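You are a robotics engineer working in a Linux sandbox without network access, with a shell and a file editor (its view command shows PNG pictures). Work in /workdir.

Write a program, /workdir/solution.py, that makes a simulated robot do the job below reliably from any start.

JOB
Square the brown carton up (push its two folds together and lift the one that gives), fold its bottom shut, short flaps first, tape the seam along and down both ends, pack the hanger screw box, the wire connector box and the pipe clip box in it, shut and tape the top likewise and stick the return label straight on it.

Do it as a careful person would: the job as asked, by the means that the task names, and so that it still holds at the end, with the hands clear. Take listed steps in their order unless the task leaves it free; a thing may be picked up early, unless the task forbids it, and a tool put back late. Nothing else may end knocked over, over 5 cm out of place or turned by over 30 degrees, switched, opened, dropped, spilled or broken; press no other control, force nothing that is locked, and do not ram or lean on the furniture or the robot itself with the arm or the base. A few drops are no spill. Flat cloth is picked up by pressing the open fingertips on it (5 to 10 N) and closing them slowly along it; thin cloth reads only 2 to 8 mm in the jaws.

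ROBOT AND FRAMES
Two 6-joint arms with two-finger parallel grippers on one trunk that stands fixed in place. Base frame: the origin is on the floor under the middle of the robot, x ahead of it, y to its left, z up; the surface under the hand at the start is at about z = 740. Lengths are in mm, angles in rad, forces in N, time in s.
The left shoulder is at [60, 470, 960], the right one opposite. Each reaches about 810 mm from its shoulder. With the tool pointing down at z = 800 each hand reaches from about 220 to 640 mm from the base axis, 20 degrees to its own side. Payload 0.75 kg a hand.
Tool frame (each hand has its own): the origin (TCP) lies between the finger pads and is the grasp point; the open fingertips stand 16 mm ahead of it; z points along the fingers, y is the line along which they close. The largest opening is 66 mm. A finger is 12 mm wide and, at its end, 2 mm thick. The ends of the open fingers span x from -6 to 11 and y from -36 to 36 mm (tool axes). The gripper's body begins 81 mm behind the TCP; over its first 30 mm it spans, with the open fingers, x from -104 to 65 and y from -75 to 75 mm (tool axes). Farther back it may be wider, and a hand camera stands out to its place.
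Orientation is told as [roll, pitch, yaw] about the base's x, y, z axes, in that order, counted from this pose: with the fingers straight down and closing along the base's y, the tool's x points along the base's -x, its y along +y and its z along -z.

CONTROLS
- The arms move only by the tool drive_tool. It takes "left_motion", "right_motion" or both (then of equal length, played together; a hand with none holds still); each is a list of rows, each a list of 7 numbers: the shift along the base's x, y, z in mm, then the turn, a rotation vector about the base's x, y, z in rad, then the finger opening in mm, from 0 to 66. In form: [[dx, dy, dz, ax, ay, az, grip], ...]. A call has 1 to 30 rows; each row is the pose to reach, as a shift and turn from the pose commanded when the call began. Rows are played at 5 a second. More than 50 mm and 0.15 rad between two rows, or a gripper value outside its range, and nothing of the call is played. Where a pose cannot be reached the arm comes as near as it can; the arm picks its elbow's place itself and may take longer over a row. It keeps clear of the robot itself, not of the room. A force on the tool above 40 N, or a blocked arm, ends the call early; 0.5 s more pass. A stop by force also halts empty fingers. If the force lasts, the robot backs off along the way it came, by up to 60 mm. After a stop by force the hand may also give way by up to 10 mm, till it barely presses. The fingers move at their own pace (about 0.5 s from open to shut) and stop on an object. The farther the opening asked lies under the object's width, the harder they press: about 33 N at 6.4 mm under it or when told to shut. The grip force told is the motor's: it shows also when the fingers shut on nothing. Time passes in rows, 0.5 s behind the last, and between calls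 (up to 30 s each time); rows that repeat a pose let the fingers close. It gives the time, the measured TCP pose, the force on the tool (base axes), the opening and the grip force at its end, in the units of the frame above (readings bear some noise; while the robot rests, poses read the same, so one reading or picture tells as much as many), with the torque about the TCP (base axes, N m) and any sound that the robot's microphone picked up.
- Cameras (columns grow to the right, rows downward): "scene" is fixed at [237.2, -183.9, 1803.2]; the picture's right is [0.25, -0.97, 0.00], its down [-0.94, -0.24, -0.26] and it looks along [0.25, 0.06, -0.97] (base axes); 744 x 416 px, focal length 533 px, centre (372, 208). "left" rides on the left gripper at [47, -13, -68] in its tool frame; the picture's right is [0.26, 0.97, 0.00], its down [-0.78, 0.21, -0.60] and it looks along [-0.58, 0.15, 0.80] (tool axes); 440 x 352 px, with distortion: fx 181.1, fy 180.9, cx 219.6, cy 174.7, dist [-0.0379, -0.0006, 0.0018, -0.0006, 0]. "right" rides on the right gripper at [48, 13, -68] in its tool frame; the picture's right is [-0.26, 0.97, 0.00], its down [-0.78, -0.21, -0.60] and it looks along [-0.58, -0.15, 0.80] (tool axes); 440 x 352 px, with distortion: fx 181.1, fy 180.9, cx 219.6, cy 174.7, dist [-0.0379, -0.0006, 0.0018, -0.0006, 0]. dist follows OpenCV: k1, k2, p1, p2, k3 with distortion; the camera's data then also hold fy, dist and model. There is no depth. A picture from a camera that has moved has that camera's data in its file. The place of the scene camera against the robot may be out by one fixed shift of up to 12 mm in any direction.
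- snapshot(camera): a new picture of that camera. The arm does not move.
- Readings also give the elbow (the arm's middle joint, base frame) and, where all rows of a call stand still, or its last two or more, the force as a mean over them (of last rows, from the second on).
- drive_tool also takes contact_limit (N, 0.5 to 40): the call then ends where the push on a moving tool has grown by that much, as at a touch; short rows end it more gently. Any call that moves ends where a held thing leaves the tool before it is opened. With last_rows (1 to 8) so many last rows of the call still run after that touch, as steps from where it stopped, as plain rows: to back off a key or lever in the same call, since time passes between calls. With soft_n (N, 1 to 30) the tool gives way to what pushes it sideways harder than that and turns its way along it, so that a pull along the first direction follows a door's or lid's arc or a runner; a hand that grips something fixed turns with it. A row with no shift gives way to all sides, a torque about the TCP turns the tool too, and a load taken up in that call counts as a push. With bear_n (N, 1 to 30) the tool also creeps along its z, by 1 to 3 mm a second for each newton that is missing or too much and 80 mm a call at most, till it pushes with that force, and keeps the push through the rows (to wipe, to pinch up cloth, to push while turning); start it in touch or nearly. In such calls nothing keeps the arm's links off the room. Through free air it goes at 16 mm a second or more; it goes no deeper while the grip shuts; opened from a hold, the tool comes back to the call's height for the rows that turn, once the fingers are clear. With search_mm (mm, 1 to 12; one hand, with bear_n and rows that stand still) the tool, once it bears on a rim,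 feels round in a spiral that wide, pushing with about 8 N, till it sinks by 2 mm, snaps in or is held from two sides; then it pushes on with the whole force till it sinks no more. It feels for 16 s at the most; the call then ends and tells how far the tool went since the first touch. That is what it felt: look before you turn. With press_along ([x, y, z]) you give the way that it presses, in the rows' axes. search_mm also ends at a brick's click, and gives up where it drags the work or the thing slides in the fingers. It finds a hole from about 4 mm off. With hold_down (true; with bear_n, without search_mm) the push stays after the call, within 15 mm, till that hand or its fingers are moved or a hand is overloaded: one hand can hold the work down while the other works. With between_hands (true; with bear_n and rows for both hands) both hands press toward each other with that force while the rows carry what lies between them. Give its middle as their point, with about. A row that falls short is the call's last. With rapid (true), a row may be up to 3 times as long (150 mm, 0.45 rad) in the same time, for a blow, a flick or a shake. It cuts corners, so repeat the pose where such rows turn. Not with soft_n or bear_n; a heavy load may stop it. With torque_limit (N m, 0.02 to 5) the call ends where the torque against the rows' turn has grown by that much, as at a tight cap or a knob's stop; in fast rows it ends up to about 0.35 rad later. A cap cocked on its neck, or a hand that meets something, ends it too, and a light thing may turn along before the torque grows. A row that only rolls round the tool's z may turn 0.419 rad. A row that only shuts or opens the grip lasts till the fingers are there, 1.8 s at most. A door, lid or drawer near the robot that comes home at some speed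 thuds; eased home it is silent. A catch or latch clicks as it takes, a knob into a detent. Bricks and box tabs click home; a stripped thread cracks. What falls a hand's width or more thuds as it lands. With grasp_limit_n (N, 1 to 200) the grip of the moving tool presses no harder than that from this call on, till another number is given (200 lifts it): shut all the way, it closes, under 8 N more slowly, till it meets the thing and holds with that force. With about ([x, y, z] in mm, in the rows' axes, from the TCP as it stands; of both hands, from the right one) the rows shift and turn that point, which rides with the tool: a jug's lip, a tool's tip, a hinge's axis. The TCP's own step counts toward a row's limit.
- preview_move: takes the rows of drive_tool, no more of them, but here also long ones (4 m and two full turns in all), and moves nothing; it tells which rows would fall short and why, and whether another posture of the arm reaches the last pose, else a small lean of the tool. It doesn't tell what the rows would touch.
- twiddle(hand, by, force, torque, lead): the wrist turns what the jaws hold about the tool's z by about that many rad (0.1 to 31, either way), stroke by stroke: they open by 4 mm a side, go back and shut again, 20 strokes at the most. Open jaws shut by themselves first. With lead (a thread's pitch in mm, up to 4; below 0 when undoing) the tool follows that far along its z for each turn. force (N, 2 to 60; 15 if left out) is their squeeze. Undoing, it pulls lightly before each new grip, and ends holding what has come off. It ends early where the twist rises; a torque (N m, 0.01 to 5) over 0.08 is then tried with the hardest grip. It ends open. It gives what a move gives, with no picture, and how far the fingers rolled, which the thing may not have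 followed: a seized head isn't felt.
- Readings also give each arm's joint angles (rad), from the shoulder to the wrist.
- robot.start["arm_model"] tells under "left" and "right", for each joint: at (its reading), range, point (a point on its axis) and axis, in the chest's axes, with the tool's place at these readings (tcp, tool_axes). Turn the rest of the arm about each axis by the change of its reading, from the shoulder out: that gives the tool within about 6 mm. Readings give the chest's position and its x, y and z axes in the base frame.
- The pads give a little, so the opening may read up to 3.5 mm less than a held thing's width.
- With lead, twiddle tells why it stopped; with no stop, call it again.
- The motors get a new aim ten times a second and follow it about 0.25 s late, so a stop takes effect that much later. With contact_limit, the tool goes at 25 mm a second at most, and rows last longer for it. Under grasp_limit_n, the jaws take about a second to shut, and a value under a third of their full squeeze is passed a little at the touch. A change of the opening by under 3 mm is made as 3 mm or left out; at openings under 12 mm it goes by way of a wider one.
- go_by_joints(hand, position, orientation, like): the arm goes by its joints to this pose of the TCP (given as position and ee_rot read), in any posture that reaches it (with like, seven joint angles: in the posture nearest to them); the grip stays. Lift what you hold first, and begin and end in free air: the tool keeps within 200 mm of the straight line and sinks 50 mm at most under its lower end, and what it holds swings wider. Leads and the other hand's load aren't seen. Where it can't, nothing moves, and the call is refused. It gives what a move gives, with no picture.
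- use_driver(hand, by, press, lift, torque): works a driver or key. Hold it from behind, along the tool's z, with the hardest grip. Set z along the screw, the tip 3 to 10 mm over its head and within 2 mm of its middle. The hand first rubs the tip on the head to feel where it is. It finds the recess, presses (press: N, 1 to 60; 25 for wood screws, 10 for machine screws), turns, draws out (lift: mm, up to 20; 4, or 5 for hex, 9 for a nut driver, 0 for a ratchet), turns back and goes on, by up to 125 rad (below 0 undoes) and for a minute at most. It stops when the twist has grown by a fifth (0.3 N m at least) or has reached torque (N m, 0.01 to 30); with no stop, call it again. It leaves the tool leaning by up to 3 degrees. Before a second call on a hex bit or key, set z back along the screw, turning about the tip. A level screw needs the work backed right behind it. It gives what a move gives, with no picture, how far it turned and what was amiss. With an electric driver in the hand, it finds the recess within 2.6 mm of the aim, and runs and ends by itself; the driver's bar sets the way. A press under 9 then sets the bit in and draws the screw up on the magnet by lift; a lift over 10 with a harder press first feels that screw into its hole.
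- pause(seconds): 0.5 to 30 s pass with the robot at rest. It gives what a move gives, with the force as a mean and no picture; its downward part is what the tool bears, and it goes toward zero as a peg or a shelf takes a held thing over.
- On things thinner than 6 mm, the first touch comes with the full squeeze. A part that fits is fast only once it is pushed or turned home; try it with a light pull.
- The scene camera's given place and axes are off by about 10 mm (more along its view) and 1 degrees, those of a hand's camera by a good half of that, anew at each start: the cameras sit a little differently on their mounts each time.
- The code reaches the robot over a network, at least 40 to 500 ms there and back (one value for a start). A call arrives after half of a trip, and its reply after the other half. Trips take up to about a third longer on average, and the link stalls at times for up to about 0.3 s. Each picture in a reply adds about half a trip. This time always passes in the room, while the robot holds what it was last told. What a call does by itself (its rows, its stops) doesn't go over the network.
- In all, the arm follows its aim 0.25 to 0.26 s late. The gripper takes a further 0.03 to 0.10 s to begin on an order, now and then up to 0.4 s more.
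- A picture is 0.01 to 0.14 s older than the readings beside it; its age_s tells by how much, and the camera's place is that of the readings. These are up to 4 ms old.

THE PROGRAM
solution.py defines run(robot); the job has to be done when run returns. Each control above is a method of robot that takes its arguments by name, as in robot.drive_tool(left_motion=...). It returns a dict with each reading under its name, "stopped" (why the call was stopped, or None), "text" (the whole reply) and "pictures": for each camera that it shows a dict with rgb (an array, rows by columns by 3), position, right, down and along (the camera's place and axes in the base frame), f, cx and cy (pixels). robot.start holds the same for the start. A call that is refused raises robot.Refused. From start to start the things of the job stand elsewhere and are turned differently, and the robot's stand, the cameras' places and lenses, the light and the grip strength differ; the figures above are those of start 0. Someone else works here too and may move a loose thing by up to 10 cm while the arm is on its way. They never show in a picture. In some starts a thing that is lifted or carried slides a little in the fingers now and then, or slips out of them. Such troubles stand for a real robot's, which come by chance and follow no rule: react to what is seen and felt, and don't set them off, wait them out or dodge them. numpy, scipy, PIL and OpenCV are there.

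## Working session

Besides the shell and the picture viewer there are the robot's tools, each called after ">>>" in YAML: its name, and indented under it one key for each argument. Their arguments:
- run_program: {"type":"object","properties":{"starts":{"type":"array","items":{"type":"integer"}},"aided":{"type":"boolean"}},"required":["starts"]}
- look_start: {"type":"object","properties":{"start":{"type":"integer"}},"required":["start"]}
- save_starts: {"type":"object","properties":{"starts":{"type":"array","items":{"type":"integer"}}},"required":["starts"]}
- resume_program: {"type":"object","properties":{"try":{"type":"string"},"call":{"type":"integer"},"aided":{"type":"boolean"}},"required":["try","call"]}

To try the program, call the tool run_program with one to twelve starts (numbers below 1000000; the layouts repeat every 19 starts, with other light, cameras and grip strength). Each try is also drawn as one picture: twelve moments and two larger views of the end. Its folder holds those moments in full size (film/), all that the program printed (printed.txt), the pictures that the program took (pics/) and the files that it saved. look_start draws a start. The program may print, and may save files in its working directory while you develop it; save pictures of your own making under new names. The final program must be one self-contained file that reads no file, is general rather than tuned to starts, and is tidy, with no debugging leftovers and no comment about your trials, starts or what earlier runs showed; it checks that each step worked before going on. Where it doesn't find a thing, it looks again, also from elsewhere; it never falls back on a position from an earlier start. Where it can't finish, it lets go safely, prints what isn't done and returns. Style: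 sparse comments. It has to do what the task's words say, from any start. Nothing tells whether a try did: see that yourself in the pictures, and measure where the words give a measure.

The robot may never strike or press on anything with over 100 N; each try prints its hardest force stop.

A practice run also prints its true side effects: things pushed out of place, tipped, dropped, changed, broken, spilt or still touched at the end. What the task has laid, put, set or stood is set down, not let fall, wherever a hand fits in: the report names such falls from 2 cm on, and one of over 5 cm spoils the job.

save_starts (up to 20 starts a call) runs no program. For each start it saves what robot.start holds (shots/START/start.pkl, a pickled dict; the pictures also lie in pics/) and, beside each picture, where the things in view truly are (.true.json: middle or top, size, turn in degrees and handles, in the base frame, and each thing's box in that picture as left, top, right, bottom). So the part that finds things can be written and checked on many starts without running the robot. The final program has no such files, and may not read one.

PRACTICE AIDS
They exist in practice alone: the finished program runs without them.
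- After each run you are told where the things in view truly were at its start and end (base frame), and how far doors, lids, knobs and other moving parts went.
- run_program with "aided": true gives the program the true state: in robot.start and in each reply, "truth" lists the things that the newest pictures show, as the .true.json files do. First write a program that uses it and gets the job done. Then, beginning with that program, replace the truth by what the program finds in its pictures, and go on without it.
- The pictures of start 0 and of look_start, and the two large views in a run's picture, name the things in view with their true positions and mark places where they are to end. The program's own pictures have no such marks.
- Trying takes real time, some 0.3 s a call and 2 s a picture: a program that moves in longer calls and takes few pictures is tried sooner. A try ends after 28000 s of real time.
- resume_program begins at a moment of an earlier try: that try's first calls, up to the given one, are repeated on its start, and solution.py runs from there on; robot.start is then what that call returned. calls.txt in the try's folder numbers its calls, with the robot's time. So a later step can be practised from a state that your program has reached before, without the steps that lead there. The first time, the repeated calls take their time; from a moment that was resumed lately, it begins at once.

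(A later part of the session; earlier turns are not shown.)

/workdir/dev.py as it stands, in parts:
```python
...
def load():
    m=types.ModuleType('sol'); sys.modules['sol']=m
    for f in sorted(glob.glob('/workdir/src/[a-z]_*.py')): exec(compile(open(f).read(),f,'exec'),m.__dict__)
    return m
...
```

```bash
cd /workdir && sed -n 1,450p src/d_steps.py
```

```text
# ---------------------------------------------------------------- the job

LEAN, LEVER = {'left': 11, 'right': 25}, {'left': 199, 'right': 241}
GRIP_DEPTH = 6
PACKING = {'wire connector box': dict(e=-55, slide=0, on=0, tilt=13, ahead=-22),
           'pipe clip box': dict(e=8, slide=34, on=0, tilt=8, ahead=0),
           'hanger screw box': dict(e=-45, slide=0, on=40, tilt=13, ahead=-13)}


class Job(Eyes):
    def __init__(self, robot):
        super().__init__(robot)
        self.load, self.gun_place, self.gun_lost = {}, None, False

    def withdraw(self, **ways):
        """Take hands off the work and out of the picture."""
        self.sync(*ways)
        self.go({h: within_reach(h, self.cmd[h][0] + by, self.cmd[h][1]) for h, by in ways.items()}, step=25)
        self.home(*ways)

    def persist(self, step, *args):
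        """Every step begins with a look, so after a mishap the hands let go and it is done again."""
        for attempt in range(6):
            try:
                if attempt:
                    self.release()
                step(*args)
                return True
            except (Failed, self.robot.Refused) as trouble:
                print(f'Trouble: {trouble}.')
        return False

    def holds(self, hand):
        return self.jaws[hand] == 0 and self.opening(hand) > 12

    def check_load(self):
        for hand, thing in self.load.items():
            if not self.holds(hand):
                raise Failed(f'the {thing} slipped from the fingers')

    def release(self):
        """Take the hands off the work, and set down what they carry."""
        self.sync(*HANDS)
        self.load = {h: thing for h, thing in self.load.items() if self.holds(h)}
        empty = [h for h in HANDS if h not in self.load]
        for h in empty:
            if self.jaws[h] + 1.5 < self.opening(h):
                self.grip(h, min(66, self.opening(h) + 25))
        for h in self.load:
            self.shift(h, 130 * Z, step=20)
        if empty:
            self.withdraw(**{h: max(0, 1010 - self.tip(h)[2]) * Z - 25 * level(self.pose(h)[1][:, 2], 0) for h in empty})
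        for h, thing in list(self.load.items()):
            if thing in BOXES:
                self.put_box(h, thing, self.free_spot(thing, lambda box: self.parking(box) + norm(box.c - SHOULDER[h]) * (h == 'right')))
            else:
                self.put_gun_back()
            self.home(h)

    def obstacles(self, *but):
        return [self.feeder, self.gun] + [box for name, box in self.boxes.items() if name not in but]

    # ---- boxes

    def box_grasp(self, hand, name, packing=False, box=None):
        """The most upright reachable grasp across a box that keeps clear of the other things, or the one for packing."""
        box, others, best = box or self.boxes[name], self.obstacles(name), None
        tilts, leans, ahead = (0, 10, -10, 20, -20, 30, -30, 38, -38), (0, 6, -6, 12, -12), 0
        if packing:
            tilts, leans, ahead = [PACKING[name]['tilt']], [0], PACKING[name]['ahead']
        if packing or self.carton.c[2] == ON_BOTTOM:
            k = self.places['top']
            others.append(Thing(k.at(0, 15), k.az, (LENGTH + 8 + packing, WIDTH + 38 + packing, 190)))
        for half, tilt, lean in itertools.product((0, 180), tilts, leans):
            p = level(box.c + ahead * heading(box.az + half), TABLE + box.size[2] - GRIP_DEPTH)
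            R = aim(box.az + half, tilt) @ turn(X, lean)
            if reaches(hand, p, R) and reaches(hand, p + 70 * Z, R):
                gap = hand_gap(p, R, others)
                cost = abs(tilt) + 3 * abs(lean) + 4 * abs(joints(hand, p, R)[5]) + 8 * max(0, 4 - gap)
                if (best is None or cost < best[0]) and (gap > 0 or not packing):
                    best = cost, (p, R)

    def pick_box(self, hand, name, packing=0):
        """Lift a box; gives the height of the tool over its underside, or None if this hand cannot take it."""
        for _ in range(5):
            self.jaws[hand] = 66
            grasp = self.box_grasp(hand, name, packing)
            if grasp is None:
                return None
            p, R = grasp
            self.travel({hand: [(p + 170 * Z, R), (p - 72 * R[:, 2], R)]})
            if not self.see_box(hand, name):
                continue
            grasp = self.box_grasp(hand, name, packing)
            if grasp is None or norm(grasp[0] - p) > 25 or norm(rotvec(grasp[1] @ R.T)) > .5:
                self.shift(hand, 100 * Z)
                continue
            p, R = grasp
            self.go({hand: (p + 28 * Z + self.cmd[hand][0] - self.pose(hand)[0], R)}, step=20)
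            self.settle({hand: (p + 28 * Z, R)}, 1.5)
            if self.shift(hand, -28 * Z, step=10, contact_limit=18):
                self.settle({hand: (p, R)}, 4, 1)
                self.grip(hand, 0, 20, 5)
                height = self.pose(hand)[0][2] - TABLE
                if self.opening(hand) > BOXES[name][1] - 9 and self.shift(hand, 70 * Z, step=20) and self.holds(hand):
                    self.load[hand] = name
                    return height
                self.grip(hand, 66)
            self.shift(hand, 100 * Z)
        raise Failed(f'the {name} could not be picked up')

    def put_box(self, hand, name, place):
        size = BOXES[name]
        R = self.cmd[hand][1]
        turns = [turn(Z, wrap(place.az - self.boxes[name].az + half)) @ R for half in (0, 180)]
        p = level(place.c, TABLE + size[2] - GRIP_DEPTH)
        R = min(turns, key=lambda R: 9 * (not reaches(hand, p + 70 * Z, R)) + abs(joints(hand, p, R)[5]))
        self.travel({hand: [within_reach(hand, level(self.cmd[hand][0], TABLE + 170), self.cmd[hand][1]), (p + 135 * Z, R)]})
        self.go({hand: (p + 20 * Z, R)}, step=25)
        self.settle({hand: (p + 14 * Z, R)}, 4, 1)
        self.shift(hand, (p[2] - 2 - self.pose(hand)[0][2]) * Z, step=7)
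        self.check_load()
        self.grip(hand, 66)
        del self.load[hand]
        self.shift(hand, 110 * Z)
        self.boxes[name] = Thing(level(place.c, TABLE), place.az, size)

    def free_spot(self, name, cost, fits=lambda box: True):
        """The cheapest place for a box with room for the fingers round it."""
        edge, left_edge = self.edges
        spots = [Thing((x, y, TABLE), az, BOXES[name]) for x in np.arange(max(edge, 230) + 40, 640, 15)
                 for y in np.arange(left_edge - 42, -150, -15) for az in (0, 90)]
        best = None
        for score, box in sorted(((cost(box), box) for box in spots), key=lambda pair: pair[0]):
            if best and score > best[0]:
                break
            rim = box.outline()
            if rim[:, 0].min() > edge + 12 and rim[:, 1].max() < left_edge - 12:
                fingers = np.array([box.at(e, f) for e in (-25, 25) for f in (-48, 48)])
                score += 4 * max(0, 20 - min(t.distance(np.r_[rim, fingers]).min() for t in self.obstacles(name))) ** 2
                if best is None or score < best[0]:
                    score += 600 * (not fits(box))
                if best is None or score < best[0]:
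                    best = score, box
        return best[1]

    def work_gap(self, box):
        points = outlines([box])
        return min(zone_gaps(k.c[None], k.az, STAGES[stage]['free'], points)[0] for stage, k in self.places.items())

    def parking(self, box):
        lane = zone_gaps(self.places['top'].c[None], self.places['top'].az, [(0, 330, -70, 70, 0)], outlines([box]))[0]
        return max(0, 45 - self.work_gap(box)) ** 2 + .3 * norm(box.c[:2] - (470, 330)) + .2 * box.az + np.clip(20 - lane, 0, 60)

    def park(self, name):
        """Stand a box where the left hand can pack it from, to the left of all work on the carton."""
        def handover(box):
            return max(norm(box.c[:2] - SHOULDER[h][:2]) for h in HANDS) + .2 * (90 - box.az) + 9 * max(0, 30 - carton.distance(box.outline()).min())

        k = self.carton
        carton = Thing(k.at(-83), k.az, (408, 274, 9)) if k.c[2] < ON_BOTTOM else Thing(k.c, k.az, (LENGTH + 90, WIDTH + 130, 190))
        if not self.pick_box('left', name):
            self.home('left')
            if not self.pick_box('right', name):
                raise Failed(f'the {name} is out of reach')
            self.put_box('right', name, self.free_spot(name, handover))
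            self.home('right')
            if not self.pick_box('left', name):
                raise Failed(f'the {name} is out of reach')
        self.put_box('left', name, self.free_spot(name, self.parking, lambda box: self.box_grasp('left', name, 50, box)))

    def clear_table(self):
        self.survey()
        self.places = {stage: plan_place(STAGES[stage], [self.feeder, self.gun], self.edges, self.carton)[1] for stage in STAGES}
        for name in sorted(BOXES, key=lambda name: -self.boxes[name].c[1]):
            if self.work_gap(self.boxes[name]) < 30 or not self.box_grasp('left', name, 40):
                self.park(name)
        self.home('left')

    # ---- squaring

    def drag_flat(self, k, goal):
        """Slide the flat carton to where both hands reach its folds."""
        self.jaws['right'] = 66
        spot, end = level(k.at(-10, 5), TABLE + 12), level(goal.at(-10, 5), TABLE + 12)
        way, swing = end - spot, goal.az - k.az
        R = aim(azimuth(spot + way / 2 - SHOULDER['right']) - swing / 2, 15)
        self.travel({'right': [tip_at(spot + 130 * Z, R), tip_at(spot + 15 * Z, R)]})
        self.expect_lying(k, 25)
        self.press('right', 5)
        tip = self.tip('right')
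        bend = X * way[0] if way[0] < 0 else Y * way[1]
        self.go({'right': [tip_at(tip + bend, turn(Z, swing / 2) @ R), tip_at(tip + way, turn(Z, swing) @ R)]},
                step=20, swing=.06, bear_n=10, press_along=[0, 0, -1])
        self.shift('right', level(tip + way - self.tip('right'), 0), step=15, bear_n=8, press_along=[0, 0, -1])
        self.carton = Thing(level(goal.c, k.c[2]), goal.az)
        self.withdraw(right=120 * Z)

    def expect_lying(self, k, tolerance):
        if norm(self.see_lying(False).c - k.c) > tolerance:
            raise Failed('the carton was moved')

    def lift_fold(self, k, angle):
        """Push the folds together and lift the right one until the walls stand upright."""
        flat = angle < 20
        self.jaws.update(left=0, right=66)
        hinge = level(k.at(-LENGTH / 2 + 25 * (not flat)), TABLE + 4)
        goals = {'left': tip_at(level(k.at(LENGTH / 2 + 22), TABLE), aim(k.az + 180, 45, -90)),
                 'right': tip_at(level(k.at(-LENGTH / 2 - WIDTH - 22), TABLE), aim(k.az, 42)) if flat
                 else self.on_wall(hinge, angle, WIDTH + 8)}
        self.travel({h: [(p + 150 * Z, R), (p + 30 * Z, R)] for h, (p, R) in goals.items()})
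        self.settle({h: (p + 15 * Z, R) for h, (p, R) in goals.items()}, 4)
        self.expect_lying(k, 12)
        self.press('left', 6)
        if flat:
            self.press('right', 3)
            self.shift('right', 60 * k.e + 5 * Z, step=6, bear_n=1, press_along=[0, 0, -1])
            self.press('right', 10, k.e, tries=7)
            for _ in range(3):
                self.shift('right', 20 * Z, step=10, bear_n=10, press_along=list(k.e))
            tip = self.tip('right')
            angle = np.degrees(np.arcsin(np.clip((tip[2] - TABLE - 4) / (WIDTH + 6), 0, 1)))
            hinge = level(tip + (WIDTH + 6) * cos(angle) * k.e, TABLE + 4)
        else:
            self.press('right', 5, cos(angle) * k.e - sin(angle) * Z)
        for a in np.linspace(angle, 91, 6)[1:]:
            radius = norm(k.local(self.tip('right'))[::2] - k.local(hinge)[::2])
            if radius < 135:
                raise Failed('the fold did not rise')
            self.go({'right': self.on_wall(hinge, a, np.clip(radius, 155, 180))}, step=12, bear_n=7,
                    press_along=list(cos(a) * k.e - sin(a) * Z))
        self.press('right', 14, tries=2, hold_down=True)
        return hinge - 25 * (not flat) * k.e

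    def on_wall(self, hinge, angle, radius):
        k = self.carton
        return tip_at(hinge + radius * (sin(angle) * Z - cos(angle) * k.e), aim(k.az, np.interp(angle, (20, 90), (42, 20))))

    def overbend(self, hinge):
        """Lean the walls past upright by their top, as the creases spring back."""
        k = self.carton

        def top(a):
            return tip_at(hinge + 125 * k.e + (WIDTH + 5) * (sin(a) * Z - cos(a) * k.e), aim(k.az + 180, 25))

        p, R = top(91)
        self.sync('left')
        self.shift('left', 70 * k.e + 80 * Z)
        self.jaws['left'] = 66
        self.travel({'left': [(p + 190 * k.e + 30 * Z, R), (p + 45 * Z, R)]})
        self.land('left', p + 12 * Z, R)
        self.press('left', 14, hold_down=True)
        self.wall_angle = 92
        self.sync('right')
        self.shift('right', 60 * Z - 70 * k.e, step=20)
        self.sync('left')
        last = 91
        for a, force in (104, 18), (116, 14), (126, 10), (134, 9), (118, 3), (102, 1):
            self.shift('left', top(a)[0] - top(last)[0], step=10, bear_n=force, press_along=[0, 0, -1])
            if a == 134:
                self.press('left', 12, tries=2)
                self.wait(1)
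            last = a
        self.withdraw(left=100 * Z - 25 * k.e, right=40 * Z)

    def square(self):
        for _ in range(5):
            k = self.see_lying()
            if self.wall_angle > 74:
                return
            goal = plan_place(STAGES['square'], self.obstacles(), self.edges, k)[1]
            if self.wall_angle < 20 and (norm(level(goal.c - k.c, 0)) > 22 or abs(goal.az - k.az) > 7):
                self.drag_flat(k, goal)
            else:
                self.overbend(self.lift_fold(k, self.wall_angle))
        raise Failed('the carton would not square up')

    # ---- carrying

    def carry(self, hold, goal, roll, place):
        """Take the carton between the fingertips at hold, roll it about its length and stand it at place."""
        top = max(hold.c[2], goal.c[2]) + 85
        middle = level((hold.c + goal.c) / 2 - 15 * X, top)
        over = [(level(hold.c, top), hold.az, 0)]
        over += [(middle, (hold.az + goal.az) / 2, t) for t in np.linspace(0, 1, 2 + int(roll // 45))]
        down = [(level(goal.c, top), goal.az, 1), (goal.c + 32 * Z, goal.az, 1), (goal.c + 18 * Z, goal.az, 1)]

        def grasp(h, base, c, az, t, gap=0):
            R = aim(az + 90 + 90 * SIDE[h], np.interp(c[2], (811, 821, 845), (72, 64, 90) if not roll else (72, 77, 90)), base - SIDE[h] * roll * t)
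            return tip_at(c + SIDE[h] * (LENGTH / 2 + CARD + gap) * heading(az), R)

        def strain(h, base):
            poses = [grasp(h, base, *s) for s in [(hold.c, hold.az, 0)] + over * (roll > 0) + [(goal.c, goal.az, 1)]]
            q = np.array([joints(h, *pose)[5] for pose in poses])
            poses += [grasp(h, base, k.c, k.az, t, 45) for t, k in enumerate((hold, goal))]
            gap = min(hand_gap(*pose, self.obstacles() + [TOP]) for pose in poses)
            return abs(q).max() + abs(np.diff(q)).max() + .1 * max(0, 35 - gap)

        def span():
            return norm(self.tip('left') - self.tip('right'))

        def squeeze(ways, force=10, **options):
            self.go(ways, bear_n=force, between_hands=True, **options)
            if span() < LENGTH - 25:
                raise Failed('the carton slipped from the hands')

        # Until it is taped the carton shears between two points, so open fingers lie along its walls.
        loose = self.carton.c[2] != ON_BOTTOM and min(self.flaps.values()) < 75
        bases = [b for b in range(0, 360, 15) if not loose or abs(sin(b - roll)) < .55]
        base = {h: min(bases, key=lambda b: strain(h, b)) for h in HANDS}
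        log('base', base)
        self.jaws.update(left=60 * loose, right=60 * loose)
        first = {h: grasp(h, base[h], hold.c - 5 * Z * (not loose), hold.az, 0, 24 + 6 * loose) for h in HANDS}
        self.travel({h: [grasp(h, base[h], hold.c + 150 * Z, hold.az, 0, 60), grasp(h, base[h], hold.c + 30 * Z, hold.az, 0, 35)]
                     for h in HANDS})
        self.go(first, step=15)
        self.settle(first, 5)
        self.go({h: (self.cmd[h][0] - SIDE[h] * 20 * hold.e, self.cmd[h][1]) for h in HANDS}, step=6)
        for _ in range(4):
            before = span()
            squeeze(dict(self.cmd), rest=7)
            if before - span() < 2:
                break
        log('span', span(), [hold.local(self.tip(h)) for h in HANDS])
        for h in HANDS:
            self.cmd[h] = grasp(h, base[h], hold.c, hold.az, 0)[0], self.cmd[h][1]
        if roll:
            squeeze({h: grasp(h, base[h], hold.c + 25 * Z, hold.az, 0) for h in HANDS}, step=5)
            squeeze({h: [grasp(h, base[h], *s) for s in over] for h in HANDS}, step=18)
            self.flaps = dict.fromkeys(FLAPS, 0)
        self.carton = place
        squeeze({h: [grasp(h, base[h], *s) for s in (down if roll else [(goal.c + 8 * Z, goal.az, 1)])] for h in HANDS}, step=18 if roll else 12)
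        along = -np.mean([goal.local(self.tip(h))[0] for h in HANDS])
        drop = np.mean([self.tip(h)[2] for h in HANDS]) - goal.c[2] + 6
        squeeze({h: [(self.cmd[h][0] + along * goal.e - t * drop * Z, self.cmd[h][1]) for t in (.3, 1)] for h in HANDS}, 8, step=6)
        for _ in range(2):
            k = self.see_standing()
            if norm(k.c - place.c) < 10 and abs(k.az - place.az) < 4:
                break
            squeeze({h: (self.cmd[h][0] + place.at(SIDE[h] * LENGTH / 2) - k.at(SIDE[h] * LENGTH / 2), self.cmd[h][1])
                     for h in HANDS}, 8, step=5)
        squeeze(dict(self.cmd), 3, rest=3)
        # The lag of each arm is let out first, or the hand that leaves last would push the carton on.
        rest = {h: (level(self.pose(h)[0], self.cmd[h][0][2]), self.cmd[h][1]) for h in HANDS}
        self.go({h: [(p, R), (p + SIDE[h] * 50 * goal.e, R)] for h, (p, R) in rest.items()}, step=10)
        self.withdraw(**{h: SIDE[h] * 20 * goal.e + 160 * Z for h in HANDS})

    def place_for(self, height):
        place = plan_place(STAGES['bottom' if height == ON_FLAPS else 'top'], self.obstacles(), self.edges, self.carton)[1]
        return Thing(level(place.c, height), place.az)

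    def stand_up(self):
        if self.carton.c[2] != ON_FLAPS:
            self.square()
            k, place = self.carton, self.place_for(ON_FLAPS)
            self.carry(Thing(k.at(-103 / np.tan(np.radians(self.wall_angle)), 0, 103), k.az), Thing(place.at(0, 18), place.az), 90, place)
        self.see_standing()

    def turn_over(self):
        if self.carton.c[2] != ON_BOTTOM:
            k, place = self.see_standing(), self.place_for(ON_BOTTOM)
            self.carry(Thing(k.at(z=-18), k.az), Thing(place.at(z=18), place.az), 180, place)
        self.see_standing()

    def slide(self, place):
        k, up = self.carton, 28 * (self.carton.c[2] == ON_BOTTOM)
        place = Thing(level(place.c, k.c[2]), place.az)
        self.carry(Thing(k.at(z=up), k.az), Thing(place.at(z=up), place.az), 0, place)
        return self.see_standing()

    def line_up(self, *free):
        """Look at the standing carton and slide it back if it has left its place."""
        k = self.see_standing(*free)
        place = self.place_for(k.c[2])
        if abs(k.c[0] - place.c[0]) > 18 or abs(k.c[1] - place.c[1]) > 28 or abs(k.az - place.az) > 9:
            k = self.slide(place)
        return k

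    # ---- flaps

    def fold_short(self):
        """Fold both short flaps far in, as they spring back; one that lands on the boxes stays under the right hand."""
        k, angles = self.carton, dict(self.flaps)
        packed = k.c[2] == ON_BOTTOM
        self.jaws.update(left=56, right=26 if packed else 56)

        def at(h, a):
            a = max(a, angles[h] - 25)
            if packed and h == 'right':
                return tip_at(flap_point(k, h, 56, min(a, 96), 42, 4), aim(k.az, 48))
            R = aim(k.az + 90 + 90 * SIDE[h], np.interp(a, (85, 160), (27, -3)), 180)
            return tip_at(flap_point(k, h, np.interp(a, (60, 135), (62, 48)), a, 8 * packed, 4), R)

        first = {h: at(h, -90) for h in HANDS}
        self.travel({h: (level(p + SIDE[h] * 45 * k.e, k.c[2] + 165), R) for h, (p, R) in first.items()})
        self.go(first)
        self.settle(first, 3)
        stations = [a for a in (-8, 0, 8, 16, 26, 38, 52, 68, 84, 102, 120, 138, 155, 168) if a > min(angles[h] for h in HANDS) - 20]
        self.track({h: [at(h, a) for a in stations] for h in HANDS}, step=6)
        if packed:
            self.sync('right')
            self.press('right', 18, hold_down=True)
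        self.wait(1)
        done = HANDS[:1] if packed else HANDS
        self.go({h: [at(h, 130), at(h, 95), at(h, 70)] for h in done}, step=14)
        self.withdraw(**{h: 70 * Z + SIDE[h] * 50 * k.e for h in done})
        self.flaps.update(left=95, right=95)
        self.see_standing(*done)
        if packed and self.tip('right')[2] > k.c[2] + 70:
            self.flaps['right'] = 55
        if min(self.flaps[h] for h in HANDS) < 82:
            raise Failed('a short flap stands up')

    def pinch_flap(self, flap):
        """Anchor the carton by a standing flap."""
        self.jaws['right'] = 66
        p, R = tip_at(flap_point(self.carton, flap, 62, self.flaps[flap], 10, 0), aim(self.carton.az, 28))
        self.travel({'right': (p + 70 * Z, R)})
        self.land('right', p, R)
        self.grip('right', 0)
        self.press('right', 8, tries=1, hold_down=True)

    def swing_flap(self, flap, along=68):
        """Push a long flap round its crease with the left fingertips and hold it down."""
        k, start = self.carton, self.flaps[flap]
        inward = k.f if flap == 'front' else -k.f
        R = aim(k.az + (180 if flap == 'front' else 192), 45)
        hinge = flap_point(k, flap, 0, 0, along, 0)

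        def at(a):
            return hinge + np.interp(a, (10, 45, 90), (68, 61, 52)) * (sin(a) * inward + cos(a) * Z)

        self.jaws['left'] = 0
        p = tip_at(at(start - 25) if start > 0 else hinge + (FLAP * sin(start) - 29) * inward + 62 * cos(start) * Z, R)[0]
        self.travel({'left': within_reach('left', level(p, hinge[2] + 135), R)})
        self.land('left', p, R)
        for a in [a for a in (-15, 0, 14, 28, 42, 56, 70) if a > start - 10]:
            lead = (self.cmd['left'][0] - self.pose('left')[0]) @ inward
            if lead > 48:
                raise Failed(f'the {flap} flap is stuck')
            slack = max(0, lead - np.interp(a, (42, 70), (45, 12)))
            self.shift('left', at(a) - self.tip('left') - slack * inward, step=6)
            log('    ', a, (self.tip('left') - hinge) @ np.stack([inward, Z], 1), lead)
        self.shift('left', at(86) + (68 - along) * k.e - self.tip('left'), step=8)
        self.press('left', 13, hold_down=True)
        log('    flap down', self.tip('left')[2] - hinge[2])
        if not -15 < self.tip('left')[2] - hinge[2] < 22:
            raise Failed(f'the {flap} flap would not go down')
        self.flaps[flap] = 90
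```

```bash
cd /workdir && sed -n 451,890p src/d_steps.py
```

```text
    def hold_flap(self, flap):
        """The stiffer right arm holds the carton by a folded long flap."""
        k = self.carton
        self.jaws['right'] = 36
        p, R = tip_at(k.at(8, 46 if flap == 'back' else -46, 56), aim(k.az, 26, 0 if flap == 'back' else 180))
        self.travel({'right': within_reach('right', p + (115 if flap == 'back' else 80) * Z, R)})
        self.land('right', p + 12 * Z, R)
        self.press('right', 14, hold_down=True)

    def straddle(self, side):
        """Spread the left fingers over the seam, which frees the right hand."""
        k = self.carton
        self.sync('left')
        self.jaws['left'] = 66
        self.shift('left', level(k.at(68, 8 * side) - self.tip('left'), 14), step=15, rest=3)
        for _ in range(3):
            across = k.local(self.tip('left'))[1]
            if abs(across) > 5:
                self.shift('left', -across * k.f, step=10)
        self.press('left', 10, hold_down=True)
        self.withdraw(right=100 * Z - 60 * k.e)

    def shut(self):
        """Fold all flaps, the short ones first; the left hand ends across the seam."""
        k = self.carton
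        packed = k.c[2] == ON_BOTTOM
        first, last = ('front', 'back') if packed else ('back', 'front')
        if self.flaps[first] < 40:
            if packed or min(self.flaps[h] for h in HANDS) < 88:
                self.fold_short()
                self.mark('long')
            if not packed:
                self.pinch_flap(last)
            self.swing_flap(first, -15 if packed else 68)
            self.sync('right')
            self.grip('right', 26 if packed else 66)
            self.shift('right', 65 * Z, step=20)
            self.see_standing()
            self.hold_flap(first)
            self.sync('left')
            self.shift('left', 130 * Z + 20 * k.e)
        else:
            self.hold_flap(first)
        self.swing_flap(last)
        self.straddle(-1 if packed else 1)
        self.see_standing('front', 'back')
        if min(self.flaps.values()) < 76:
            raise Failed('a long flap stands up')

    def seal(self):
        """Shut the upper flaps and tape them, or do what is missing of that."""
        if self.carton.c[2] == ON_BOTTOM and self.flaps['front'] < 40:
            self.flaps['right'] = min(self.flaps['right'], 55)
        self.line_up(*(FLAPS[2:] if min(self.flaps[h] for h in HANDS) > 82 else HANDS))
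        bare = HANDS
        if min(self.flaps.values()) < 76:
            self.shut()
        else:
            bare = self.bare_halves()
            if 'right' in bare:
                self.hold_carton('left')
        if bare:
            self.mark('tape')
            self.tape(bare)
            self.mark('check')
            if self.bare_halves():
                raise Failed('some of the seam is bare')

    # ---- packing

    def spread_flap(self):
        """Bend the far flap outward, so that it lets the hand in."""
        k = self.line_up('back')
        if self.flaps['back'] < -12:
            return
        self.jaws['left'] = 0
        self.pinch_flap('front')

        def at(a):
            return tip_at(flap_point(k, 'back', 54, a, 55, -5), aim(k.az + 180 + np.interp(a, (-60, 0), (22, 5)), 35))

        p, R = at(25)
        self.travel({'left': [(p + 80 * Z + 60 * k.e, R), (p + 60 * Z, R)]})
        self.land('left', p, R)
        self.track({'left': [at(a) for a in (5, -12, -28, -42, -52, -60)]}, step=7)
        self.wait(1)
        self.go({'left': [at(-35), (at(-35)[0] + 110 * Z + 60 * k.e, at(-35)[1])]}, step=20)
        self.sync('right')
        self.grip('right', 66)
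        self.shift('right', 80 * Z, step=20)
        self.home()
        self.flaps['back'] = -18
        self.see_standing('back')
        if self.flaps['back'] > -8:
            raise Failed('the far flap sprang back')

    def pack_box(self, name):
        plan = PACKING[name]
        self.places['top'] = self.line_up()
        height = self.pick_box('left', name, 10)
        if not height:
            self.park(name)
            height = self.pick_box('left', name, 10)
        if not height:
            raise Failed(f'the {name} is awkward to take')
        self.shift('left', (ON_BOTTOM + 230 - self.cmd['left'][0][2]) * Z)
        self.check_load()
        k = self.see_standing()
        R = aim(k.az + 180, plan['tilt'])
        floor = TABLE + 2 * CARD + plan['on'] + height

        def at(e, f, z):
            return within_reach('left', level(k.at(e - plan['ahead'], f), z), R)

        e, top = plan['e'] + plan['slide'], ON_BOTTOM + 200
        self.travel({'left': [at(e / 2 + 110, 18, top + 30), at(e / 2, 18, top)]})
        stations = [(e / 2, 18, top - 100), (e / 2, 11, floor + 65), (e, 4, floor + 50), (e, 4, floor + 12)]
        for station in stations + [(plan['e'], 4, floor + 10)] * (plan['slide'] > 0):
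            self.shift('left', at(*station)[0] - self.pose('left')[0], step=20)
            log('   at', k.local(self.pose('left')[0]), k.local(at(*station)[0]))
        self.shift('left', (floor - 3 - self.pose('left')[0][2]) * Z, step=7)
        self.grip('left', 66)
        del self.load['left']
        self.go({'left': [at(e / 2, 10, floor + 75), at(e / 2, 18, top)]}, step=22)
        del self.boxes[name]
        self.home('left')

    # ---- taping

    def hover_over_gun(self):
        """Bring the open fingers over the handle, which the hand's camera finds from close by."""
        for _ in range(3):
            gun = self.gun
            self.jaws['right'] = 56
            self.travel({'right': (gun.at(-100, 17, 160), aim(gun.az, 0))})
            self.gun = find_gun(self.view('right')) or self.see_gun()
            if norm(self.gun.c - gun.c) < 25 and abs(self.gun.az - gun.az) < 15:
                return self.gun
        raise Failed('the tape gun keeps moving')

    def grip_gun(self, along):
        self.land('right', self.gun.at(along, 17, 42), aim(self.gun.az, 0))
        self.grip('right', 0)
        if not self.holds('right'):
            raise Failed('the fingers missed the tape gun')

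    def take_gun(self):
        """Lift the gun by its handle and let it swing down under the fingertips."""
        left = self.gun
        gun = self.hover_over_gun()
        if not self.gun_place or (norm(gun.c - left.c) > 30 and not self.gun_lost):
            self.gun_place = gun
        self.grip_gun(-100)
        self.load['right'], self.gun_lost = 'tape gun', True
        p, R = gun.at(-100, 17, 42), aim(gun.az, 0)
        self.go({'right': [(p + a * gun.e + b * Z, R) for a, b in ((20, 100), (70, 200), (50, 320))]}, step=20)
        self.check_load()
        self.go({'right': within_reach('right', level(p + 30 * gun.e, TABLE + 360), aim(gun.az, LEAN['right'] + 3))})
        self.let_hang('right', LEVER['right'] - ROLLER_AT[0])

    def let_hang(self, hand, along, *cameras):
        """Ease the grip, so that the gun hangs about plumb, and see how it does."""
        self.check_load()
        self.grip(hand, 0, 10, 8)
        self.grip(hand, 0, 200, 5)
        self.check_load()
        down = self.pose(hand)[1].T @ -Z
        self.held = vec(np.degrees(np.arctan2(down[0], down[2])), along, 0, 0)
        self.see_held_gun(hand, hand, 'scene', *cameras)

    def gun_pose(self, hand, place, slope):
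        """Tool pose for a place (along, across, up) of the roller; along and the handle point to the hand's side."""
        k = self.carton
        lean = np.degrees(np.arctan2(self.nose[0], self.nose[2] - TIP))
        if hand == 'left' and slope > 25:
            lean = min(lean, 18)
        R = turn(k.f, SIDE[hand] * (slope - 90)) @ aim(k.az - 90, lean)
        return within_reach(hand, k.at(SIDE[hand] * place[0], *place[1:]) - R @ self.nose, R)

    def roller(self, hand):
        p, R = self.pose(hand)
        return self.carton.local(p + R @ self.nose) * (SIDE[hand], 1, 1)

    def lay_strip(self, hand):
        """From the middle of the seam to the hand's own end and down that wall."""
        off = np.zeros(3)

        def roll(*stations, step=8):
            self.sounds.clear()
            self.go({hand: [self.gun_pose(hand, off + (along, 0, up), slope) for along, up, slope in stations]}, step=step)
            self.gst((stations[-1], self.sounds), hand)
            self.check_load()
            return 'rip' in ' '.join(self.sounds)

        def hover(along, up, slope):
            for _ in range(3):
                self.see_held_gun(hand, 'scene')
                miss = (along, 0, up) - self.roller(hand)
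                if abs(miss[1]) < 5 and norm(miss) < 10:
                    break
                off[:] = (self.carton.local(self.cmd[hand][0] + self.cmd[hand][1] @ self.nose) * (SIDE[hand], 1, 1)
                          - self.roller(hand))
                roll((along, up, slope), step=14)
            log('off', off, self.nose)

        roll((120, 160, 45), (-12, 150, 18), step=28)
        hover(-12, 100, 18)
        up = next((up for up in range(60, 5, -10) if roll((-12, up, 18))), None)
        if up is None:
            raise Failed('the tape does not take')
        up, deepest = up - 21, up - 33
        roll((-12, up, 18))
        for along, slope in (20, 18), (52, 18), (84, 16), (114, 14):
            if not roll((along, up, slope), step=10):
                up = max(deepest, up - 6)
            off[1] -= .5 * self.roller(hand)[1]
        roll((152, up, 9), step=5)
        for along in range(135, 95, -9):
            roll((along, up, 8))
            off[1] -= .7 * self.roller(hand)[1]
            if along < 120 and self.roller(hand)[0] - along > 11:
                break
        roll((along - 3, up - 30, 8), step=5)
        roll((along - 9, up - 20, 30), (along - 21, up, 60), step=14)
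        roll((190, 70, 65), (245, 140, 70), step=20)

    def pass_gun(self, giver, taker):
        """Hand the hanging gun over above the carton."""
        tips = {h: vec(270, -110, self.carton.c[2] + 105 + LEVER[h]) for h in HANDS}
        R = {'left': aim(-90, 80), 'right': aim(90, LEAN['right'] + 3)}
        back = R[taker][:, 2] * -1
        self.jaws[taker] = 66
        self.travel({giver: tip_at(tips[giver] + 30 * Z, R[giver]),
                     taker: tip_at(tips[taker] + 60 * back + SIDE[taker] * 130 * Y, R[taker])})
        self.settle({giver: tip_at(tips[giver], R[giver])}, 5)
        self.let_hang(giver, self.held[1], *{'right'} - {giver})
        for _ in range(3):
            origin, axes = hanging_gun(giver, self.pose(giver), *self.held)
            goal = origin + (ROLLER_AT[0] - LEVER[taker]) * axes[:, 0] - (6 if taker == 'left' else 3) * back
            self.shift(taker, goal + 50 * back - self.tip(taker), step=20)
            self.settle({taker: tip_at(goal + 45 * back, R[taker])}, 2.5)
            self.shift(taker, goal - self.tip(taker), step=10)
            self.settle({taker: tip_at(goal, R[taker])}, 3)
            self.grip(taker, 0)
            self.gpose(taker)
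            if 18 < self.opening(taker) < 27:
                break
            self.grip(taker, 66)
            self.shift(taker, 60 * back, step=20)
            self.see_held_gun(giver, 'right', 'scene')
        else:
            raise Failed('the tape gun could not be handed over')
        self.grip(giver, 66)
        self.load, self.held[1] = {taker: 'tape gun'}, LEVER[taker] - ROLLER_AT[0]
        self.shift(giver, -50 * R[giver][:, 2] + SIDE[giver] * 90 * Y, step=20)
        self.gpose(taker)
        self.check_load()

    def hold_carton(self, hand):
        k = self.carton
        self.jaws[hand] = 66
        p, R = tip_at(k.at(SIDE[hand] * 85, 0, 56), aim(k.az + 90 + 90 * SIDE[hand], 45))
        self.travel({hand: (p + 80 * Z + SIDE[hand] * 30 * k.e, R)})
        self.land(hand, p + 14 * Z, R)
        self.press(hand, 12, hold_down=True)

    def let_go(self, hand):
        self.sync(hand)
        self.shift(hand, 90 * Z + SIDE[hand] * 90 * self.carton.e)

    def put_gun_back(self):
        """Set the gun's head down, lower its handle toward the robot and push it straight."""
        if 'left' in self.load:
            self.pass_gun('left', 'right')
            self.home('left')
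        self.mark('back')
        gun = self.gun = self.gun_place
        self.let_hang('right', self.held[1])
        radius = ROLLER_AT[0] + self.held[1] + 4
        head = gun.at(145, 17, 29)

        def at(slope, lean):
            return within_reach('right', *tip_at(head + radius * (sin(slope) * Z - cos(slope) * gun.e), aim(gun.az, lean)))

        p, R = at(66, 55)
        self.travel({'right': [(level(p, self.cmd['right'][0][2]), aim(gun.az, 28)), (p + 90 * Z, R)]})
        self.go({'right': (p + 15 * Z, R)}, step=10)
        self.grip('right', 0, 15, 4)
        self.go({'right': [at(52, 35), at(38, 15), at(24, 0), at(10, 0)]}, step=14)
        self.shift('right', at(0, 0)[0] - 3 * Z - self.pose('right')[0], step=6)
        for again in True, True, False:
            self.grip('right', 56)
            self.load = {}
            self.shift('right', 120 * Z)
            self.hover_over_gun()
            log('   gun off by', self.gun.c - gun.c, self.gun.az - gun.az)
            if not again or (norm(self.gun.c - gun.c) < 22 and abs(self.gun.az - gun.az) < 12):
                break
            self.grip_gun(-55)
            self.go({'right': (gun.at(-55, 17, 55), aim(gun.az, 0))}, step=10, swing=.06)
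            self.settle({'right': (gun.at(-55, 17, 44), aim(gun.az, 0))}, 4)
        self.gun_lost = False

    def tape(self, bare):
        """Each hand tapes its half of the seam while the other holds the carton; the left one does so already."""
        self.take_gun()
        self.gpose('right')
        if 'right' in bare:
            self.see_standing()
            self.go({'right': self.gun_pose('right', (330, 0, 60), 75)})
            self.mark('strip1')
            self.lay_strip('right')
            self.mark('pass1')
            self.let_go('left')
        if 'left' in bare:
            self.pass_gun('right', 'left')
            self.travel({'left': tip_at(vec(320, 220, self.carton.c[2] + 105 + LEVER['left']), aim(0, LEAN['left'])), 'right': HOME['right']})
            self.let_hang('left', self.held[1])
            self.gpose('left')
            self.mark('strip2')
            self.see_standing('front', 'back')
            if min(self.flaps.values()) < 70:
                raise Failed('the tape does not hold the flaps')
            self.hold_carton('right')
            self.lay_strip('left')
            self.mark('pass2')
            self.let_go('right')
        else:
            self.home('left')
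        self.put_gun_back()
        self.home()

    # ---- the label

    def take_label(self, hand, skew, roll):
        self.jaws[hand] = 30
        p, R = label_grip(self.label, skew, roll, 40)
        self.travel({hand: [(p + 140 * Z, R), (p + 12 * Z, R)]})
        self.settle({hand: (p, R)}, 2, 3)
        label = find_label(self.view('scene'), self.on_table)
        if not label or norm(label.c - self.label.c) > 12:
            raise Failed('the label was moved')
        p, R = label_grip(label, skew, roll)
        self.shift(hand, p - self.pose(hand)[0], step=8)
        self.settle({hand: (p, R)}, 2.5, 1)
        self.grip(hand, 0)
        p, R = self.cmd[hand]
        self.go({hand: [(p - 30 * label.e + 20 * Z, R), (p - 40 * label.e + 125 * Z, R)]}, step=12)
        return turn(Z, -label.az) @ R

    def lay_label(self, hand, grasp):
        """Lower the label's free end on the carton, where the other hand pins it, and slip the fingers out."""
        k, s, other = self.carton, SIDE[hand], HANDS[hand == 'left']
        az, off = k.az + 90 + 90 * s, np.zeros(3)
        R = turn(Z, az) @ grasp

        def tips(e, up):
            return within_reach(hand, *tip_at(k.at(s * e, LABEL_PLACE, TOP_FACE + up) - off, R))

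        self.travel({hand: tips(25, 100)})
        for _ in range(3):
            self.settle({hand: tips(25, 78)}, 2.5)
            self.lab('hover')
            held = fit_held_label(self.view('scene'), self.tip(hand), az)
            if held is None:
                raise Failed('the label is not in the fingers')
            off = held[1] * heading(az - 90)
            if abs(held[2]) < 2.5:
                break
            R = turn(Z, -held[2]) @ R
            self.go({hand: (self.cmd[hand][0] + tips(25, 78)[0] - self.pose(hand)[0], turn(Z, -held[2]) @ self.cmd[hand][1])})
        for e, up in (26, 45), (34, 25), (40, 10):
            self.shift(hand, tips(e, up)[0] - self.pose(hand)[0], step=8)
            self.lab(up)
        self.jaws[other] = 40
        p, Q = tip_at(k.at(-s * 5, LABEL_PLACE, TOP_FACE), aim(k.az + 90 - 90 * s, 35))
        self.travel({other: (p + 90 * Z - s * 40 * k.e, Q)})
        self.land(other, p + 14 * Z, Q)
        self.press(other, 8, hold_down=True)
        self.lab('pressed')
        self.grip(hand, 14)
        self.shift(hand, -45 * R[:, 2], step=6)
        self.lab('drawn')
        self.shift(hand, 100 * Z + s * 50 * k.e)
        self.sync(other)
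        self.shift(other, 90 * Z)
        self.home()

    def dab_label(self, label):
        """Press the label on all over; wiping would drag the carton along."""
        k = self.carton
        hand = 'right' if k.c[1] < 80 else 'left'
        self.jaws[hand] = 50
        R = aim(k.az + 90 + 90 * SIDE[hand], 30)
        spots = [tip_at(k.at(*label.at(SIDE[hand] * e)), R)[0] for e in (44, 22, 0, -22, -44)]
        self.travel({hand: (spots[0] + 70 * Z, R)})
        self.land(hand, spots[0] + 20 * Z, R)
        for p in spots:
            self.shift(hand, level(p - self.pose(hand)[0], 0), step=12)
            self.press(hand, 7, tries=3)
            self.lab('dab')
            self.sync(hand)
            self.shift(hand, 28 * Z, step=14)
        self.withdraw(**{hand: 80 * Z})

    def stick_label(self):
        k = self.see_standing()
        if not find_stuck_label(self.view('scene'), k):
            self.see_label()
            self.home()
            _, hand, skew, roll, place = plan_label(self.label, self.obstacles(), self.edges, k)
            log(hand, skew, roll, place.c, place.az)
            if norm(level(place.c - k.c, 0)) > 15:
                self.slide(place)
            self.mark('take')
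            grasp = self.take_label(hand, skew, roll)
            self.mark('lay')
            self.see_standing()
            self.lay_label(hand, grasp)
        k = self.see_standing()
        label = find_stuck_label(self.view('scene'), k)
        if not label:
            raise Failed('the label is not on the carton')
        self.dab_label(label)
        label = find_stuck_label(self.view('scene'), self.see_standing())
        if not label:
            raise Failed('the label came off')
        log('label at', label.c, label.az)
        self.lab('end')
        if abs(label.az) > 8:
            print(f'The label is {abs(label.az):.0f} degrees askew.')

    def steps(self):
        return [('clear the table', self.clear_table), ('square the carton up', self.stand_up), ('shut and tape its bottom', self.seal),
                ('turn it over', self.turn_over), ('open its top', self.spread_flap),
                *[(f'pack the {name}', self.pack_box, name) for name in PACKING],
                ('shut and tape its top', self.seal), ('stick the label on', self.stick_label)]
```

```bash
cd /workdir && cat tbox.py tl.py lgs.sh rng.sh t2.py t3.py; nproc; free -g | head -2; du -sh runs
```

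```text
from tl import *
import sys
S.log=lambda *a:0
def one(f):
    if f.endswith('start.pkl'):
        st=pickle.load(open(f,'rb')); v=S.View.of(st['pictures']['scene']); tj=json.load(open(glob.glob(os.path.dirname(f)+'/**/*scene*.true.json',recursive=True)[0]))
        tj=tj if isinstance(tj,list) else tj.get('things',tj); T={t['name']:t for t in tj}; cam='scene'; tag=f.split('/')[1]
    else:
        d=load(f); v=cview(d); T=d['T']; cam=d['cam']; tag=f[9:-4].replace('/p/',' ')
    txt=tag; rows=[]
    for n in S.BOXES:
        true=S.vec(*T[n]['centre']) if n in T else None
        on=lambda p:(p[...,0]>200)&(p[...,0]<720)&(p[...,1]<520)
        a=b=None
        if true is not None:
            a,k=S.find_box(v,n,S.level(true,740),300,lambda p:np.linalg.norm(p[...,:2]-true[:2],axis=-1)<30)
        others=[S.vec(*T[m]['centre'])[:2] for m in list(S.BOXES)+['return label'] if m in T]
        b,_=S.find_box(v,n,S.vec(450,80,740),860,lambda p:on(p)&np.all([np.linalg.norm(p[...,:2]-o,axis=-1)>55 for o in others]+[on(p)],0))
        c=max([S.find_box(v,n,S.vec(*T[m]['centre'][:2],740),300,lambda p:np.linalg.norm(p[...,:2]-T[m]['centre'][:2],axis=-1)<30)[0] for m in S.BOXES if m!=n and m in T],default=0)
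        txt+=f" | {n[0]} "+(f"{a:.2f} {S.wrap(k.az-T[n]['yaw'],180):.0f}°" if a is not None else '-')+f" o{c:.2f} x{b:.2f}"
    return txt.replace('0.','.')
if __name__=='__main__':
    from multiprocessing import Pool
    with Pool(2) as p: print('\n'.join(p.map(one,sys.argv[1:])))
"""Test data loader."""
import cv2,numpy as np,pickle,glob,os,json
from mont import mont
np.set_printoptions(precision=1,suppress=True,linewidth=200)
def load(f):
    if not f.endswith('.pkl'): f=glob.glob('/workdir/runs/'+f.split('/')[0]+'/p/'+f.split('/')[1]+'*.pkl')[0]
    d=pickle.load(open(f,'rb')); d['pic']['rgb']=cv2.imread(f[:-4]+'.png')[...,::-1].copy(); d['file']=f
    d['T']={t['name'].replace('brown carton ',''):t for t in d['truth'] or []}; d['cam']=f[:-4].split('_')[-1]
    return d
def proj(pic,p):
    d=(np.asarray(p,float)-pic['position'])@np.array([pic['right'],pic['down'],pic['along']]).T
    return d[...,:2]/d[...,2:]*pic['f']+(pic['cx'],pic['cy'])
def crop(im,c,r,s):
    cx,cy=int(c[0]),int(c[1]); i=cv2.copyMakeBorder(im,400,400,400,400,0)
    return cv2.resize(i[cy+400-r:cy+400+r,cx+400-r:cx+400+r],None,fx=s,fy=s,interpolation=cv2.INTER_CUBIC)

if os.path.exists('/workdir/v/a.png'): os.remove('/workdir/v/a.png')
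import dev,time
S=dev.load()
def true_standing(d,guess):
    T=d['T']; cs=[]
    for n,t in T.items():
        if n.endswith('flap') and 'axis' in t and abs(t['axis'][2])<.2:
            pv=np.array(t['pivot'],float); a=S.azimuth(t['axis']); long=n.split()[0] in('front','back')
            if long:
                az=S.wrap(a-90,180)+90; f=S.heading(az-90); cs.append((pv-np.sign((pv-guess.c)@f)*87*f,az))
    if not cs: return None,{}
    k=S.Thing(np.mean([c for c,_ in cs],0),np.mean([a for _,a in cs])); ang={}
    up='bottom' if guess.c[2]>850 else 'top'
    for n in ('left','right','front','back'):
        m=f'{n} {up} flap'
        if m in T:
            q=k.local(np.array(T[m]['pivot'])); ang[('left' if q[0]>0 else 'right') if n in('left','right') else ('back' if q[1]>0 else 'front')]=T[m]['now']
    return k,ang
def overlay(v,faces,s=1):
    im=v.rgb[...,::-1].copy(); c=v.paint(faces); im[c>=S.EDGES]=(0,0,255); return im
def grey(a,lo=-1,hi=1): return cv2.applyColorMap(np.clip((a-lo)/(hi-lo)*255,0,255).astype(np.uint8),cv2.COLORMAP_TURBO)
def calib(run):
    r=int(run.split('start')[1].split('/')[0]); return pickle.load(open(f'/workdir/v/c_{r}.pkl','rb')) if os.path.exists(f'/workdir/v/c_{r}.pkl') else (np.zeros(6),{h:np.zeros(12) for h in S.HANDS})
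def cview(d):
    """calibrated view of a saved picture"""
    if 'view' in d: return S.View(d['pic']['rgb'] if 'dist' not in d['pic'] else S.View.of(d['pic']).rgb,*d['view'])
    cam,err=calib(d['file']); v=S.View.of(d['pic']); h=d['cam']
    if h=='scene': return v.moved(cam[:3],cam[3:])
    return v.carried(d['pose'][h],S.offset_pose(h,d['pose'][h],err[h][:6]),err[h][6:])
def top(v,k,z,w,h,g=.5):
    e,f=np.meshgrid(np.arange(-w/2,w/2,g),np.arange(-h/2,h/2,g))
    return v.sample(v.rgb,S.level(k.c,z)+e[...,None]*k.e+f[...,None]*k.f)
#!/bin/bash
# lgs.sh n [from]: logs of the last n run folders
for r in $(ls -d /workdir/runs/* | sort -V | tail -${1:-1}); do echo $r; sed -n "/${2:-.}/,\$p" $r/log.txt | grep -v '^#' | grep -v '^ *\(File "\(cfg\|<str\|/workdir/dev\)\|[~^]\{3,\}\|try: S\)' | cut -c1-190; grep '^#.*\(!!\|{\)' $r/log.txt | grep -v "'heard'\|'pressing'" | cut -c1-180 | head -12; done
#!/bin/bash
# rng.sh run from to
awk -v a=$2 -v b=$3 '/^#/{n=substr($1,2)+0} n>=a&&n<=b' /workdir/runs/$1/log.txt | cut -c1-${4:-130} | head -45
from tl import *
import sys
out=[];lab=[]
for a in sys.argv[1:]:
    d=load(a); v=cview(d); out.append(v.rgb[...,::-1]); lab.append(a)
mont(out,2,'v/a.png',1,lab)
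from tl import *
import sys
out=[];lab=[]
for a in sys.argv[1:]:
    d=load(a); v=cview(d); c,az=d['carton']; z=v.facing(c,480,1.3); out.append(z.rgb[...,::-1]); lab.append(a)
mont(out,4,'v/a.png',1,lab)
2
               total        used        free      shared  buff/cache   available
Mem:               3           0           3           0           0           3
2.3G	runs
```

```bash
cd /workdir && python3 - <<'E'
import json,glob
for s in range(19):
    f=glob.glob(f'shots/{s}/**/*scene*.true.json',recursive=True)[0]
    T=json.load(open(f))
    T=T if isinstance(T,list) else T.get('things',T)
    out=[]
    for t in T:
        if 'box' in t['name'] or 'return label'==t['name']:
            c=t.get('centre') or t.get('top')
            out.append(f"{t['name'][:4]}({c[0]:.0f},{c[1]:.0f},{t.get('yaw',0):.0f})")
    print(s,*out)
E
```

```text
0 hang(381,138,-74) wire(427,-35,-73) pipe(330,-58,-64) retu(630,-71,-107)
1 hang(340,88,122) wire(513,234,-6) pipe(499,110,-128) retu(615,89,-76)
2 hang(294,-19,108) wire(452,189,29) pipe(400,37,-53) retu(582,50,-126)
3 hang(370,111,-33) wire(438,-18,97) pipe(412,-131,-9) retu(615,-61,-94)
4 hang(348,64,90) wire(610,-177,15) pipe(464,-52,-113) retu(587,-34,-81)
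5 hang(398,162,84) wire(503,227,-74) pipe(512,92,139) retu(620,80,-90)
6 hang(245,-114,113) wire(346,-65,-73) pipe(414,110,-59) retu(526,-130,-62)
7 hang(321,-33,163) wire(477,54,143) pipe(315,-216,151) retu(558,-148,-107)
8 hang(378,168,-101) wire(445,16,-90) pipe(391,-130,-4) retu(531,-9,-96)
9 hang(366,9,63) wire(389,156,180) pipe(484,-45,-179) retu(559,75,-88)
10 hang(381,8,58) wire(390,151,118) pipe(364,-146,-3) retu(576,27,-110)
11 hang(375,135,-91) wire(500,114,-157) pipe(458,-4,168) retu(652,81,-107)
12 hang(371,75,82) wire(473,34,-37) pipe(483,-72,103) retu(570,-20,-90)
13 hang(342,116,77) wire(474,124,95) pipe(354,-37,9) retu(605,19,-66)
14 hang(351,96,-93) wire(475,209,83) pipe(372,-27,-175) retu(509,-2,-59)
15 hang(344,67,-82) wire(493,138,22) pipe(452,-35,-3) retu(641,-62,-112)
16 hang(275,-30,95) wire(435,76,-72) pipe(405,-83,-132) retu(520,-20,-90)
17 hang(329,-19,96) wire(490,113,65) pipe(444,-80,-81) retu(570,-20,-90)
18 hang(390,158,5) wire(500,140,-94) pipe(460,22,-2) retu(620,80,-90)
```

```bash
cd /workdir && grep '^== ' runs/106_start0/log.txt | cut -c1-120; awk '{n[$1]++; s[$1]+=$NF} END{for(k in n) print k,n[k],s[k]}' runs/106_start0/times.txt
```

```text
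== 0 clear the table @call 0 pics 0 clock 0 real 0 cpu 0
== 1 square the carton up @call 85 pics 24 clock 179 real 214 cpu 21
== 2 shut and tape its bottom @call 157 pics 32 clock 342 real 462 cpu 29
== long @call 183 pics 34 clock 387 real 525 cpu 31
== tape @call 226 pics 36 clock 475 real 673 cpu 33
== strip1 @call 240 pics 41 clock 505 real 731 cpu 36
== pass1 @call 282 pics 63 clock 561 real 857 cpu 37
== strip2 @call 304 pics 70 clock 603 real 926 cpu 38
== pass2 @call 347 pics 90 clock 670 real 1056 cpu 40
== back @call 367 pics 95 clock 709 real 1116 cpu 41
== check @call 382 pics 98 clock 743 real 1154 cpu 43
== 3 turn it over @call 388 pics 102 clock 755 real 1167 cpu 44
== 4 open its top @call 410 pics 106 clock 809 real 1255 cpu 48
== 5 pack the wire connector box @call 432 pics 108 clock 855 real 1326 cpu 50
== 6 pack the pipe clip box @call 471 pics 114 clock 937 real 1437 cpu 56
== 7 pack the hanger screw box @call 516 pics 121 clock 1033 real 1566 cpu 62
== 8 shut and tape its top @call 555 pics 127 clock 1113 real 1681 cpu 67
== long @call 600 pics 132 clock 1201 real 1830 cpu 73
== tape @call 639 pics 134 clock 1285 real 2000 cpu 75
== strip1 @call 653 pics 139 clock 1316 real 2064 cpu 77
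== pass1 @call 693 pics 160 clock 1369 real 2205 cpu 78
== strip2 @call 715 pics 167 clock 1410 real 2272 cpu 79
== pass2 @call 757 pics 187 clock 1476 real 2414 cpu 81
== back @call 777 pics 192 clock 1516 real 2466 cpu 82
== check @call 792 pics 195 clock 1551 real 2515 cpu 84
== 9 stick the label on @call 798 pics 199 clock 1564 real 2530 cpu 85
== take @call 820 pics 205 clock 1608 real 2607 cpu 90
== lay @call 828 pics 206 clock 1631 real 2631 cpu 91
== end @call 894 pics 226 clock 1750 real 2868 cpu 95
drive_tool 632 2376.08
snapshot 226 343.99
go_by_joints 32 39.47
pause 4 14.66
```

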